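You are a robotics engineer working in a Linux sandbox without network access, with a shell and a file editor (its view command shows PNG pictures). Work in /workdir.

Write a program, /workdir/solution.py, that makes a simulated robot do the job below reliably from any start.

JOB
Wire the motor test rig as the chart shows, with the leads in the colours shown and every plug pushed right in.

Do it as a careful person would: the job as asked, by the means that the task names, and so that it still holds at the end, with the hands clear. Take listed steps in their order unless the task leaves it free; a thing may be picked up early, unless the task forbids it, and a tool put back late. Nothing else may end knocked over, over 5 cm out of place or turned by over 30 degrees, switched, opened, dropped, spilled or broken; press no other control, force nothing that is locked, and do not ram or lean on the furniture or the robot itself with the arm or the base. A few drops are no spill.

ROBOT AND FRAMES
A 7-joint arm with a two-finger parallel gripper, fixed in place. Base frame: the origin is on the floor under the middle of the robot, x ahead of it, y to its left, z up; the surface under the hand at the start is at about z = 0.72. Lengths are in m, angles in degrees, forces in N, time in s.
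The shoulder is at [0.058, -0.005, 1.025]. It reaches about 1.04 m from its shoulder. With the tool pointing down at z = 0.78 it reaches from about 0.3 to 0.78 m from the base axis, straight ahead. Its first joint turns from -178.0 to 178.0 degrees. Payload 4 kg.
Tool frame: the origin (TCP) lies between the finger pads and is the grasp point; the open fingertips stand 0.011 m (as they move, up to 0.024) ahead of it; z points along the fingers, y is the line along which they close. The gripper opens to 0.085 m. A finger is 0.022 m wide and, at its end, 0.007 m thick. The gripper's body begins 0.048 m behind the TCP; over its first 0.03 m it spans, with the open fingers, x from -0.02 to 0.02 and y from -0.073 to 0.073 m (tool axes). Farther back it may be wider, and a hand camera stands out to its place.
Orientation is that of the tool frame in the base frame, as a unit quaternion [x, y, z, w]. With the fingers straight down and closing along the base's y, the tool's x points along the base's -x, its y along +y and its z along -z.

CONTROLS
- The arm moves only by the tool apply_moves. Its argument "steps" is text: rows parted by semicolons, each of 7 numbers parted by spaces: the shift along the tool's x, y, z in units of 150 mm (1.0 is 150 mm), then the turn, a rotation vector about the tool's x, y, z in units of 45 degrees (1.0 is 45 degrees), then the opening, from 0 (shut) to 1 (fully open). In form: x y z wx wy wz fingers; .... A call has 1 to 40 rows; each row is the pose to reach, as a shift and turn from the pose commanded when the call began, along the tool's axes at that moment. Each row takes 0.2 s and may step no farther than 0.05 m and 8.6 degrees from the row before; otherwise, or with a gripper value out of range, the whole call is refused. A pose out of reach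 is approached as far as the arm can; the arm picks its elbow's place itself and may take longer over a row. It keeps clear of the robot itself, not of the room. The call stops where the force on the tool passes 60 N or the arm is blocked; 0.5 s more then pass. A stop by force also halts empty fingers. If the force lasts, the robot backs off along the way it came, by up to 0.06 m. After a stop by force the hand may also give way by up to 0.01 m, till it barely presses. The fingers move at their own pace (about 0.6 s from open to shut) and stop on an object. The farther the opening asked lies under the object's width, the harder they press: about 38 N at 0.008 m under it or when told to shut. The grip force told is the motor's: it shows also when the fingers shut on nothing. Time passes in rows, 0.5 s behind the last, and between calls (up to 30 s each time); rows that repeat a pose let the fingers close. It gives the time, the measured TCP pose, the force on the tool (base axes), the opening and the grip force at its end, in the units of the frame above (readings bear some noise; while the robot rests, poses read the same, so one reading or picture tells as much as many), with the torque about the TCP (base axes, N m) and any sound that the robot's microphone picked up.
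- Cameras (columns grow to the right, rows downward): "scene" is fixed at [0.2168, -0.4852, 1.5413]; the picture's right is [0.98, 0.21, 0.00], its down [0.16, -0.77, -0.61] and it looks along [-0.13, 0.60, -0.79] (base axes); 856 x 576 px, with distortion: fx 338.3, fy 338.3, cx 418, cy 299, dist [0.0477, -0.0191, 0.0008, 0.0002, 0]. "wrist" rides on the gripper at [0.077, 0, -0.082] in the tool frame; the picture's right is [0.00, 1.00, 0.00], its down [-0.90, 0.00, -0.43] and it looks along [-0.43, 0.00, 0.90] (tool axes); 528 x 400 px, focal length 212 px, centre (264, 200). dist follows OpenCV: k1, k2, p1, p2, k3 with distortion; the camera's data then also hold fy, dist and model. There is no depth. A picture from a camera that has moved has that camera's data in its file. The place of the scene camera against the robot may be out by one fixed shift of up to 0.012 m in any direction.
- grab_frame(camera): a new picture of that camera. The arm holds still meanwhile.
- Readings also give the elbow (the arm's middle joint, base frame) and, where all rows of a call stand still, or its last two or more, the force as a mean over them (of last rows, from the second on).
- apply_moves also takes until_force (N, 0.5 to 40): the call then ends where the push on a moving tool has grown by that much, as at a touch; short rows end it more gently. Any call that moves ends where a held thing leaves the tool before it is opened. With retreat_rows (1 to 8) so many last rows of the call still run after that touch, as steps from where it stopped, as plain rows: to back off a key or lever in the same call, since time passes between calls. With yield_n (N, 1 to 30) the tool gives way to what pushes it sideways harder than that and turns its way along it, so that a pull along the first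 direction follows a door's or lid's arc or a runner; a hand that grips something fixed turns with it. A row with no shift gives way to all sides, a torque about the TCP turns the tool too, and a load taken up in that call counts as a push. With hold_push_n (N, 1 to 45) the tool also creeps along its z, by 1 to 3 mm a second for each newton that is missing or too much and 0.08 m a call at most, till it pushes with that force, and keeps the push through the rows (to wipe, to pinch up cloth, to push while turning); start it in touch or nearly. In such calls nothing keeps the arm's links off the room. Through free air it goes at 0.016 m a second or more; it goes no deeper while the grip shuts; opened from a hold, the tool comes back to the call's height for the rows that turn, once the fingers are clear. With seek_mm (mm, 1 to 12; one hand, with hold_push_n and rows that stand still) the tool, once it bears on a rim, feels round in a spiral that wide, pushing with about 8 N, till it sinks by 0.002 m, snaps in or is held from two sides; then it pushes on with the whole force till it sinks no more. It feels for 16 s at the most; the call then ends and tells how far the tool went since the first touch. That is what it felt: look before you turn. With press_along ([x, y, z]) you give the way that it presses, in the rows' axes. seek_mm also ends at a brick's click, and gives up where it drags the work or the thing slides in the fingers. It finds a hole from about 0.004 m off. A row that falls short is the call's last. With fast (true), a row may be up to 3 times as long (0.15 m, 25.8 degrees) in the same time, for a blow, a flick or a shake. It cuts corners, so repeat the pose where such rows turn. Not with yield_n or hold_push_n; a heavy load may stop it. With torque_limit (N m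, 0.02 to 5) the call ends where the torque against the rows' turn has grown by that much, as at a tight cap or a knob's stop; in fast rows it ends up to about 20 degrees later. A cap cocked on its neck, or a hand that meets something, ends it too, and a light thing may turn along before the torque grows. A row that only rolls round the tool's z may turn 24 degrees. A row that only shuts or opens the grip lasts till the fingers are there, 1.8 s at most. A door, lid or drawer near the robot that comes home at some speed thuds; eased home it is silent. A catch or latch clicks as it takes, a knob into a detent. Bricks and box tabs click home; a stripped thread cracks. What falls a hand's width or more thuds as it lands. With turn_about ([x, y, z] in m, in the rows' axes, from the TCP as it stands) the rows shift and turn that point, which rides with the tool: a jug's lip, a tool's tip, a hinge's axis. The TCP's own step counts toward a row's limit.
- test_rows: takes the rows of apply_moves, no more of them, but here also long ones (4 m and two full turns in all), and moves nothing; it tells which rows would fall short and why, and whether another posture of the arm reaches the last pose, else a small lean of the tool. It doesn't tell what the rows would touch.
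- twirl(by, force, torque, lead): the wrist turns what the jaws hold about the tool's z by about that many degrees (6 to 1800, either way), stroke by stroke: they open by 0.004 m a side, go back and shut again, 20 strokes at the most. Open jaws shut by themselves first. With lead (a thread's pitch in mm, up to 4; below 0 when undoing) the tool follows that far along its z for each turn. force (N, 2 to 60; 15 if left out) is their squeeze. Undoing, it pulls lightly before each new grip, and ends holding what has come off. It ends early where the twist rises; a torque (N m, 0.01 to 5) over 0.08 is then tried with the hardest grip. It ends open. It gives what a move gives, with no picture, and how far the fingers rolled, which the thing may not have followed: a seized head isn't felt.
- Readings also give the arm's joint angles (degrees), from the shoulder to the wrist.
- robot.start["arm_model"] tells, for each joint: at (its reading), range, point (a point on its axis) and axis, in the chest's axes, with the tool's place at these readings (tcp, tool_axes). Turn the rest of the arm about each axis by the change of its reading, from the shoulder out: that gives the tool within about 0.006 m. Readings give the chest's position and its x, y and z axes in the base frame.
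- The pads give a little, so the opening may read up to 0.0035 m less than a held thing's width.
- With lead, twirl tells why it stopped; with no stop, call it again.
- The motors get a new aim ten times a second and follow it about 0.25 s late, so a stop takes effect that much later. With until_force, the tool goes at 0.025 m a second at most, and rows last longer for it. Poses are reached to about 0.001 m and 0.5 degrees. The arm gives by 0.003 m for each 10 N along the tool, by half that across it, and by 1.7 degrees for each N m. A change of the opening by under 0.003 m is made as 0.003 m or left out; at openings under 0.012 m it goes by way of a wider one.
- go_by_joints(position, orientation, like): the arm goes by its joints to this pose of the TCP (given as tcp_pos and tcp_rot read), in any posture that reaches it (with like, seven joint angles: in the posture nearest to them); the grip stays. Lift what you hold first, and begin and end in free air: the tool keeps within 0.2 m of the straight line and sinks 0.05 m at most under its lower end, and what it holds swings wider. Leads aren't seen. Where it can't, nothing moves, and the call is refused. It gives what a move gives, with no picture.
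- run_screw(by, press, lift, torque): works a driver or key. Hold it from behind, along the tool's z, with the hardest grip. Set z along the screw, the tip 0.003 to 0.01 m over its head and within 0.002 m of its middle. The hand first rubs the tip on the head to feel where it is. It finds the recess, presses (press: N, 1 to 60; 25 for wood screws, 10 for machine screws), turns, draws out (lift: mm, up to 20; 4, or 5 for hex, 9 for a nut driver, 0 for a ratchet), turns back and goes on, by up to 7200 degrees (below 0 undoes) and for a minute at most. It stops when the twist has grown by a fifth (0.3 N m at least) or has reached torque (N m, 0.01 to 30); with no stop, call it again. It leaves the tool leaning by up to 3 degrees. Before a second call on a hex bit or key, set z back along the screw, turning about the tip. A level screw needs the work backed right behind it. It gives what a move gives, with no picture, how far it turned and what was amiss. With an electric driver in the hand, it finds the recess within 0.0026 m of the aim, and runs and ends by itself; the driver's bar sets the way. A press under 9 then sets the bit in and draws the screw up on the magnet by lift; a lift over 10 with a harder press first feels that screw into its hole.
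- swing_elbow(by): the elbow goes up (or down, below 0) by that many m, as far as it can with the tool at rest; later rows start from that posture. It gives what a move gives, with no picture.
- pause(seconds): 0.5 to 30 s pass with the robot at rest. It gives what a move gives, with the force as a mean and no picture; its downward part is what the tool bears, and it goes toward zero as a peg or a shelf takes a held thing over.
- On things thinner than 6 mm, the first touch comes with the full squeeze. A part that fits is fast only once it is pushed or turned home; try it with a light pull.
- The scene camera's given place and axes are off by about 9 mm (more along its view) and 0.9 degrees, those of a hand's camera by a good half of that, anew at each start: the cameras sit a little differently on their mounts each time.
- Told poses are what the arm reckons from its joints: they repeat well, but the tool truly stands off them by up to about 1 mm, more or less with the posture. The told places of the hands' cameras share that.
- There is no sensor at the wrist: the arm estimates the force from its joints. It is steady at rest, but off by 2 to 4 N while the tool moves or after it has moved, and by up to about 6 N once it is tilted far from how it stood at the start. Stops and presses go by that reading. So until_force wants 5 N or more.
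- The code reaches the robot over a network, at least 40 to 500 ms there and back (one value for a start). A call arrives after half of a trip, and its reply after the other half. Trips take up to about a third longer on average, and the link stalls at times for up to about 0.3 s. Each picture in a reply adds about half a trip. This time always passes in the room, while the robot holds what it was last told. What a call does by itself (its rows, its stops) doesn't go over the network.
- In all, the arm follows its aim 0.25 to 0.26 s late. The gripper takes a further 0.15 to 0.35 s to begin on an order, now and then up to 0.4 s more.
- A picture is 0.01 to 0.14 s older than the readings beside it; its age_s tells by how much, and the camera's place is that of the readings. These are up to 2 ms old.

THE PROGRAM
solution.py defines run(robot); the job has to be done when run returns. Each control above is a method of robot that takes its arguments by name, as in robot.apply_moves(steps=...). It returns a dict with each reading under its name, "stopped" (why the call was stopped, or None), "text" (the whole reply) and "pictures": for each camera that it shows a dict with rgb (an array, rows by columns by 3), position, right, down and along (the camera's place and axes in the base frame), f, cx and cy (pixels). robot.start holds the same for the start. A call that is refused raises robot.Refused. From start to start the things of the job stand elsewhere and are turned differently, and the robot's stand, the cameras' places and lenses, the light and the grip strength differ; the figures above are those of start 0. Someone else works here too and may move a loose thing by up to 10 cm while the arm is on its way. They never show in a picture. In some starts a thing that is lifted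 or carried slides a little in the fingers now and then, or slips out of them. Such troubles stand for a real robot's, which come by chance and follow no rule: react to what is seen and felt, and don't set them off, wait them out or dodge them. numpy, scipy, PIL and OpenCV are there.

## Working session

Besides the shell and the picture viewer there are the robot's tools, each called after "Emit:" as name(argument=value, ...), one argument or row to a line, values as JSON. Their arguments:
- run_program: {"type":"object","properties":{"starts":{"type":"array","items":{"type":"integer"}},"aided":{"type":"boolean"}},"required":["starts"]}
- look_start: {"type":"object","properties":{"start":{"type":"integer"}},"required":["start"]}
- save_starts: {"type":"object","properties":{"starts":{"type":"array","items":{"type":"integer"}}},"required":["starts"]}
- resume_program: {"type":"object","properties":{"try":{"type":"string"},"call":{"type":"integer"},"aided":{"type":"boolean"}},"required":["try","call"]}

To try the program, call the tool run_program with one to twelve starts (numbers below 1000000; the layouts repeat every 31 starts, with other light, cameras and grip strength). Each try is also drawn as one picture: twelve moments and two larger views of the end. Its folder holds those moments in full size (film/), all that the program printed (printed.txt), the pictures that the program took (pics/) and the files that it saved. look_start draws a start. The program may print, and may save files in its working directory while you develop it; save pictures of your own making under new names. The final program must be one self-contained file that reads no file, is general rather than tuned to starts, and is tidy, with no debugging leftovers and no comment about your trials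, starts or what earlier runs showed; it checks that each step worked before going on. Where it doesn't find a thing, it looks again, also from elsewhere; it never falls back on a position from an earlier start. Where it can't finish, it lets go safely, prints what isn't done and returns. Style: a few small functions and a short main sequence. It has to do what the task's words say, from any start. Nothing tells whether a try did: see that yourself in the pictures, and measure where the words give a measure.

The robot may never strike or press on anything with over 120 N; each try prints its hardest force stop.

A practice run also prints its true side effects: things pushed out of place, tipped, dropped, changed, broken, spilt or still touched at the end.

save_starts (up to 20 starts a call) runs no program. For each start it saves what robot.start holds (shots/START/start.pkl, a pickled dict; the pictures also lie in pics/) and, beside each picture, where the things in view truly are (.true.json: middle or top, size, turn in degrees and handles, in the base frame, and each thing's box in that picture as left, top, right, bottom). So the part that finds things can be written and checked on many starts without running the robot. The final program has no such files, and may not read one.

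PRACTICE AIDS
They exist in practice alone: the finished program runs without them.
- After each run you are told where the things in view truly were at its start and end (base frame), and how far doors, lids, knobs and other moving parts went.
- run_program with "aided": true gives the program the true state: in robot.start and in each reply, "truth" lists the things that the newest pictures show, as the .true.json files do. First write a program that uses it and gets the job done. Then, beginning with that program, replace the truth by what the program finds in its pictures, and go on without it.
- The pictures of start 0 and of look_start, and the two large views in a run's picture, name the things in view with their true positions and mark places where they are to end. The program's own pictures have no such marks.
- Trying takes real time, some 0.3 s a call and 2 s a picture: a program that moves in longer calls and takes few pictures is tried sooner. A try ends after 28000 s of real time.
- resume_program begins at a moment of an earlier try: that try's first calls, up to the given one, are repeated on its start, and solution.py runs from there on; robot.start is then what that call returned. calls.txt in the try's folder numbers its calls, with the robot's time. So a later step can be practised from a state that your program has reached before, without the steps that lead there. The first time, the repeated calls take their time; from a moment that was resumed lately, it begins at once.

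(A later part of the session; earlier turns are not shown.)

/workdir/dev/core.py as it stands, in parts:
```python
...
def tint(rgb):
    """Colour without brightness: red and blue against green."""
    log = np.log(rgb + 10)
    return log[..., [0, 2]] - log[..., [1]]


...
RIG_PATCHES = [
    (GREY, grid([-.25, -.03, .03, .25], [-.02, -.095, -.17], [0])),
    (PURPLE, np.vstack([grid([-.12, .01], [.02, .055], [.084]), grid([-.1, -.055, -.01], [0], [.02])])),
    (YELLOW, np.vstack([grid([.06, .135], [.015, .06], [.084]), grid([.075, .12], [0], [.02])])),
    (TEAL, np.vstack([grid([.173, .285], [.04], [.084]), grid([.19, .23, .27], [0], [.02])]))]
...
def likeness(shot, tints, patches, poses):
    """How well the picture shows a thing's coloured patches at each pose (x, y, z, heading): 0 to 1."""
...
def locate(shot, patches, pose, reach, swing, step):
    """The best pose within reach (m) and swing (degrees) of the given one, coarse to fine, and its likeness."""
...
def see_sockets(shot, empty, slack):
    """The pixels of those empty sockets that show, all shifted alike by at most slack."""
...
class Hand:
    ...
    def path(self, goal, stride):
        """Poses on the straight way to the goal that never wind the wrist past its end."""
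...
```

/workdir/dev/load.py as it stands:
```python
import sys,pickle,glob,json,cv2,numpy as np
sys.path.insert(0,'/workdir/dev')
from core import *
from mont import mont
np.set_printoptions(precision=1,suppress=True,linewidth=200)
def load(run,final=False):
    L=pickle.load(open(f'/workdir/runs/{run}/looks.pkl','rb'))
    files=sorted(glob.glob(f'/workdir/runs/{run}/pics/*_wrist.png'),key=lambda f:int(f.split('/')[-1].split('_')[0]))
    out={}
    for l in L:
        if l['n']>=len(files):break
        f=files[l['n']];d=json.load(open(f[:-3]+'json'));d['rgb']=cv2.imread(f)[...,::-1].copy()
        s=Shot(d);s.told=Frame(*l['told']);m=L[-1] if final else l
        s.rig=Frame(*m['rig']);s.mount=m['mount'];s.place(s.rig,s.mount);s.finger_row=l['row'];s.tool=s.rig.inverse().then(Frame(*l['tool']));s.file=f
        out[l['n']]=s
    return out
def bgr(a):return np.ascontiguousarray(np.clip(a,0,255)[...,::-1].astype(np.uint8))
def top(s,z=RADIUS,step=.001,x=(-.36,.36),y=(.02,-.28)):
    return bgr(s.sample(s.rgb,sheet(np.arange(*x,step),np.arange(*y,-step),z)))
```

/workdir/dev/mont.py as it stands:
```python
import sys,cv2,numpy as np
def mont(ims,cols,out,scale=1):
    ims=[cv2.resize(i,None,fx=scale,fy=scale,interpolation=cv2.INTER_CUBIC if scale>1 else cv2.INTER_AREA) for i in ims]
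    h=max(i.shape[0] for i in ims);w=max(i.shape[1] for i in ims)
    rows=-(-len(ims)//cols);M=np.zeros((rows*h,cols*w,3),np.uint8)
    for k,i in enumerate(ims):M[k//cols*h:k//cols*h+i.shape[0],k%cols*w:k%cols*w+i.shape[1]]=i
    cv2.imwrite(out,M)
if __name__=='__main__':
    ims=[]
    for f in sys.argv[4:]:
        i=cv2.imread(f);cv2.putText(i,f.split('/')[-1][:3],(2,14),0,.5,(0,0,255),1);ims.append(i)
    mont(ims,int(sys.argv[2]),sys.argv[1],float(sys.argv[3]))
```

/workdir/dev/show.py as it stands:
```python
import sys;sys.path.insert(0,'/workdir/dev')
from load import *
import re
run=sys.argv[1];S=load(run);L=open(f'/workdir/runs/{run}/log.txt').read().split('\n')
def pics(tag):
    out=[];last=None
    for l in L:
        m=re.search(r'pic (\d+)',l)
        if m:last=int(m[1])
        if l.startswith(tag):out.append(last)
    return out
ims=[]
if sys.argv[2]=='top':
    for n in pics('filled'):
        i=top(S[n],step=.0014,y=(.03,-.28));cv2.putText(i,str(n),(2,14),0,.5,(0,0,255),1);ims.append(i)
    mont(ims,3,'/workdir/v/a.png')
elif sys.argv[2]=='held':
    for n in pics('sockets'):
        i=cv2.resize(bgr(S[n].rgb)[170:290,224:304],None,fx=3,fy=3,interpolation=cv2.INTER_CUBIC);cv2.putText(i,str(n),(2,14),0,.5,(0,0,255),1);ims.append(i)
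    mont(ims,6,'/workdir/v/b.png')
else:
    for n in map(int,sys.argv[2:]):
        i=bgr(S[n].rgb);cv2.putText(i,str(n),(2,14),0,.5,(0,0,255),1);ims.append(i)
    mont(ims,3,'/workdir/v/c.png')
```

View /workdir/v/c.png

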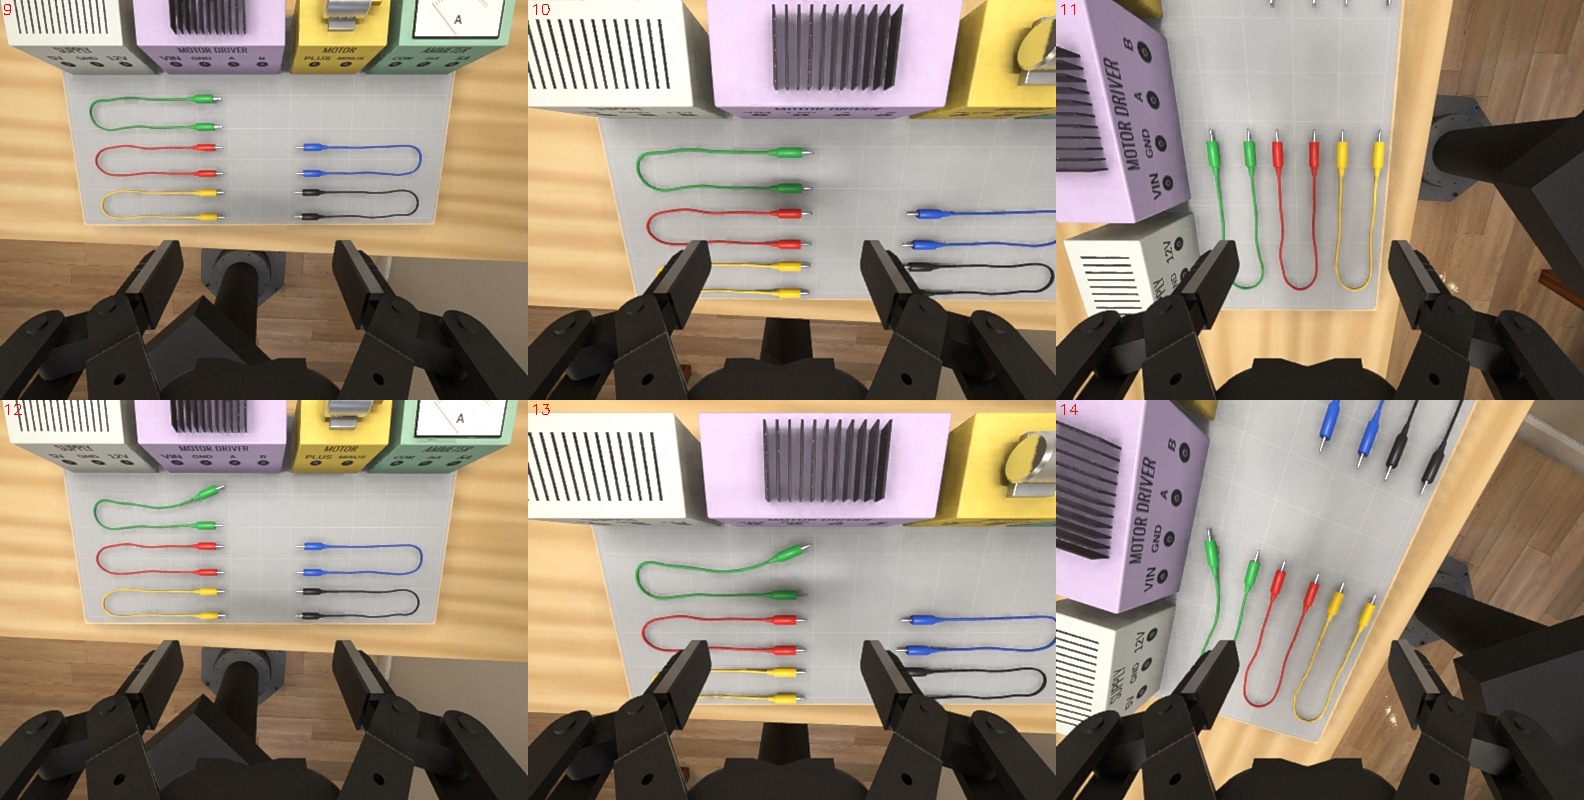

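```bash
cd /workdir; tail -22 runs/011_start0/log.txt | cut -c1-260; grep fit_rig runs/011_start*/log.txt; cat dev/reach.py | head -40
```

```text
  #85 apply t116.4 [270.5 -42.4  59.4] h-0.2 l20.2 F [-0.9 -1.2  0.3] w12.1 q [-7, 71, -36, 41, 23, 58, 36]   
  #86 apply t120.8 [269.4 -21.4  58.3] h-0.6 l18.6 F [-0.  -1.8 -1.6] w12.1 q [-3, 75, -35, 30, 22, 65, 37] {'hold_push_n': 25, 'seek_mm': 6} snap stopped in row 5: it sank and bears again, or is held from two sides; the commanded pose is now the measured one
pushed 11 25 snap [ 0.2 14.1 -0.7] [ 0.3 -1.4  0.5]
  #87 apply t122.0 [269.4 -21.4  58.4] h-0.6 l18.6 F [ 0.1 -1.4 -1.5] w23.6 q [-3, 75, -35, 30, 22, 65, 37]   
  #88 apply t123.0 [268.9 -38.1 105.3] h-0.6 l18.6 F [-0.5  1.2 -1.7] w23.6 q [-4, 70, -35, 34, 22, 67, 36]   
  #89 apply t124.5 [269.6 -37.1 108.9] h-0.6 l18.6 F [-0.6  0.  -0.5] w23.6 q [-4, 70, -35, 33, 21, 68, 36]   
  #90 apply t127.8 [  -0.5 -189.5  259.1] h0.2 l15.4 F [-1.1 -1.  -0.5] w85.3 q [-13, 24, -43, 95, 13, 53, 16]   
  #91 pause t128.9 [  -0.5 -189.6  259. ] h0.2 l15.4 F [-1.  -0.9 -0.5] w85.3 q [-13, 24, -43, 95, 13, 53, 16]   
  #92 pic 20
filled {8, 11} {8, 11}
next_step (array([  85. , -153. ,    6.5,   90. ]), ('blue', 6))
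  #93 apply t132.3 [  85.5 -204.5  160.3] h-0.1 l9.8 F [-0.4  0.7 -0.1] w85.3 q [-13, 37, -36, 92, 20, 50, 20]   
  #94 pause t133.4 [  85.3 -204.5  160.2] h-0.1 l9.7 F [-0.5  0.7 -0.3] w85.3 q [-13, 37, -36, 92, 20, 50, 20]   
  #95 pic 21
  #96 apply t136.8 [132.1 -39.1 161.7] h87.0 l10.1 F [-0.3 -1.2  0.6] w85.3 q [13, 75, -47, 4, 37, 106, 117]   
  #97 apply t137.6 [132.1 -39.3 161.2] h87.9 l10.1 F [-0.9  0.1  0.7] w85.3 q [13, 76, -46, 2, 37, 107, 118]   
  #98 apply t138.4 [132.1 -38.4 160.8] h88.4 l9.9 F [-0.1 -0.9  0.1] w85.3 q [14, 76, -46, 1, 37, 108, 119]   
TROUBLE in take the arm does not reach a pose
  #99 apply t139.2 [132.2 -38.5 160.7] h88.4 l9.9 F [-0.  -0.8  0.1] w85.3 q [14, 76, -46, 1, 37, 108, 119]   
  #100 apply t139.9 [132.8 -39.4 168.2] h88.5 l9.7 F [-0.5  0.2  0.4] w85.3 q [12, 74, -47, 5, 36, 106, 118]   
  #101 apply t140.7 [134.1 -41.4 178.7] h88.6 l9.6 F [ 0.8  0.3 -0.7] w85.3 q [14, 75, -46, 1, 37, 108, 120]   
  #102 apply t141.5 [133.7 -41.9 182.1] h88.6 l9.5 F [-0.4 -0.9 -1.6] w85.3 q [14, 74, -46, 1, 37, 109, 120]   
runs/011_start0/log.txt:fit_rig (array([641.7, 327.8, 739.2, -41.8]), array([-4. ,  1.8,  2.9,  2.9, 12.8,  0.5]))
runs/011_start2/log.txt:fit_rig (array([470.2, 359.6, 739.1, -41.3]), array([-0.9,  2.1,  2.3,  3.9, -3.7, -5.6]))
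runs/011_start9/log.txt:fit_rig (array([538.1, 440. , 739. , -42.1]), array([ 3.4,  1.2, -2.2, 12.1,  1.9, -1.2]))
import numpy as np,pickle,json
from scipy.spatial.transform import Rotation as Rot
S=np.array([.058,-.005,1.025])
def q46(p,z):
    w=p-.3095*z-S;d=np.linalg.norm(w)
    a,b=.4208,.3143
    c=(d*d-a*a-b*b)/(2*a*b)
    if abs(c)>1:return np.nan,np.nan,d
    q4=np.degrees(np.arccos(c))
    n=w/d;up=np.array([0,0,1.])-n*n[2];up/=np.linalg.norm(up)
    t=(a*a-b*b+d*d)/(2*d);e=n*t+up*np.sqrt(a*a-t*t)
    f=(w-e)/b
    rad=np.r_[w[:2]/np.linalg.norm(w[:2]),0]
    side=np.cross(f,np.cross([0,0,1.],rad))
    return q4,np.degrees(np.arccos(f@z))*np.sign(side@z*-1),d
if __name__=='__main__':
  for lean in(0,10,15,20,30,-20):
    print('lean',lean)
    for h in(.027,.06,.14,.24):
        print(h,' '.join('%4.0f/%3.0f'%q46(np.array([.058+r,-.005,.74+h]),np.array([np.sin(np.radians(lean)),0,-np.cos(np.radians(lean))]))[:2] for r in np.arange(.2,.86,.05)))
  print(np.arange(.2,.86,.05))
  for k in range(31):
    t=json.load(open(f'shots/{k}/pics/000_scene.true.json'))['things']+json.load(open(f'shots/{k}/pics/000_wrist.true.json'))['things']
    s=pickle.load(open(f'shots/{k}/start.pkl','rb'))
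    P=[x for x in t if 'plug' in x['name']]
    b=[x for x in t if 'rig' in x['name'] or 'board' in x['name'] or 'panel' in x['name']]
    if not b: print(k,set(x['name'] for x in t));continue
    b=b[0];y=np.radians(b['yaw']);u=np.array([np.cos(y),np.sin(y)]);v=np.array([-u[1],u[0]]);c=np.array(b['centre'][:2])-np.array(s['arm_model']['point'][1][:2])
    print(k,b['name'],b['yaw'],'near %.3f'%min(np.linalg.norm(c+a*u-.147*v) for a in(-.08,.08)),'5A %.3f'%np.linalg.norm(c+.269*u+.058*v),s['chest position'][2],np.round(s['arm_model']['point'][1],3))
```

```bash
cd /workdir; cat > dev/t_loc.py <<'EOF'
import sys;sys.path.insert(0,'/workdir/dev')
from load import *
import re,time
for run in sys.argv[1:]:
    S=load(run);L=open(f'/workdir/runs/{run}/log.txt').read().split('\n');last=None;n=0
    for l in L:
        m=re.search(r'pic (\d+)',l)
        if m:last=int(m[1])
        if l.startswith('filled') and n<12:
            n+=1;s=S[last];t=time.time()
            p,sc=locate(s,RIG_PATCHES,np.zeros(4),0.12,18,0.01)
            here=likeness(s,tint(cv2.GaussianBlur(s.rgb,(0,0),1)),RIG_PATCHES,np.zeros((1,4)))[0]
            print(run,last,p*[1000,1000,1000,1],'%.2f %.2f'%(sc,here),list(see_sockets(s,list(range(12)),.008)),'%.1fs'%(time.time()-t))
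EOF
python dev/t_loc.py 009_start0 011_start9 011_start2 2>&1 | awk 'NR<=18 || (NR>24 && NR<31)'
```

```text
009_start0 9 [ 2.2 -0.   0.  -0. ] 0.64 0.61 [0, 1, 2, 3, 4, 5, 6, 7, 8, 9, 10, 11] 0.2s
009_start0 11 [ 4.4 -2.2  0.  -0. ] 0.63 0.56 [0, 1, 2, 3, 4, 5, 6, 7, 8, 9, 10, 11] 0.2s
009_start0 14 [-2.2  2.2  0.  -1. ] 0.64 0.59 [0, 1, 2, 3, 4, 5, 6, 7, 9, 10, 11] 0.2s
009_start0 17 [-3.3  1.1  0.  -0.3] 0.64 0.62 [0, 1, 2, 3, 4, 5, 6, 7, 9, 10] 0.2s
009_start0 20 [-2.2 -1.1  0.  -0.3] 0.63 0.56 [0, 1, 2, 3, 4, 5, 7, 9, 10] 0.2s
009_start0 23 [-14.4  -1.1   0.   -0.3] 0.62 0.52 [0, 1, 2, 3, 4, 5, 7, 10] 0.2s
009_start0 26 [-14.4  -2.2   0.   -0.3] 0.61 0.51 [0, 1, 2, 3, 4, 5, 7, 10] 0.2s
009_start0 29 [-14.4  -1.1   0.    0.3] 0.63 0.59 [0, 1, 2, 3, 4, 5, 7, 10] 0.2s
009_start0 32 [-14.4  -2.2   0.   -0. ] 0.62 0.52 [0, 1, 2, 3, 4, 5, 7, 10] 0.2s
009_start0 34 [-14.4  -1.1   0.   -0. ] 0.62 0.56 [0, 1, 2, 3, 4, 5, 7, 10] 0.2s
009_start0 37 [-10.   -1.1   0.   -0. ] 0.62 0.56 [0, 1, 2, 3, 4, 5, 7, 10] 0.2s
009_start0 39 [-14.4  -1.1   0.   -0.3] 0.62 0.52 [0, 1, 2, 3, 4, 5, 7, 10] 0.2s
011_start9 9 [ 1.1  1.1  0.  -0.7] 0.62 0.62 [0, 1, 2, 3, 4, 5, 6, 7, 8, 9, 10, 11] 0.2s
011_start9 12 [ 2.2 -0.   0.  -0.3] 0.62 0.61 [0, 1, 2, 3, 4, 5, 6, 7, 8, 9, 10, 11] 0.2s
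011_start9 16 [-3.3 16.7  0.  -3.7] 0.60 0.58 [0, 1, 2, 3, 4, 5, 6, 7, 9, 10, 11] 0.2s
011_start9 20 [ -3.3 -52.2   0.   -9.3] 0.69 0.30 [] 0.2s
011_start9 27 [ -2.2 -52.2   0.   -9. ] 0.71 0.30 [] 0.2s
011_start9 34 [ -2.2 -51.1   0.   -9.3] 0.70 0.30 [] 0.2s
011_start2 9 [ 1.1 -3.3  0.  -0. ] 0.61 0.56 [0, 1, 2, 3, 4, 5, 6, 7, 8, 9, 10, 11] 0.2s
011_start2 12 [ 1.1 -0.   0.  -0.7] 0.63 0.55 [0, 1, 2, 3, 4, 5, 6, 7, 8, 9, 10, 11] 0.2s
011_start2 16 [-2.2  2.2  0.  -1. ] 0.61 0.53 [0, 1, 2, 3, 4, 5, 6, 7, 9, 10, 11] 0.2s
011_start2 20 [  3.3 -42.2   0.   -8.7] 0.73 0.31 [0] 0.2s
011_start2 22 [  3.3 -42.2   0.   -8.7] 0.73 0.31 [0] 0.2s
011_start2 24 [  3.3 -42.2   0.   -8.7] 0.73 0.31 [0] 0.2s
```

```bash
cd /workdir; python dev/show.py 009_start0 held; python - <<'EOF'
import cv2
print(cv2.imread('/workdir/v/b.png').shape)
EOF
```

```text
(1080, 1440, 3)
```

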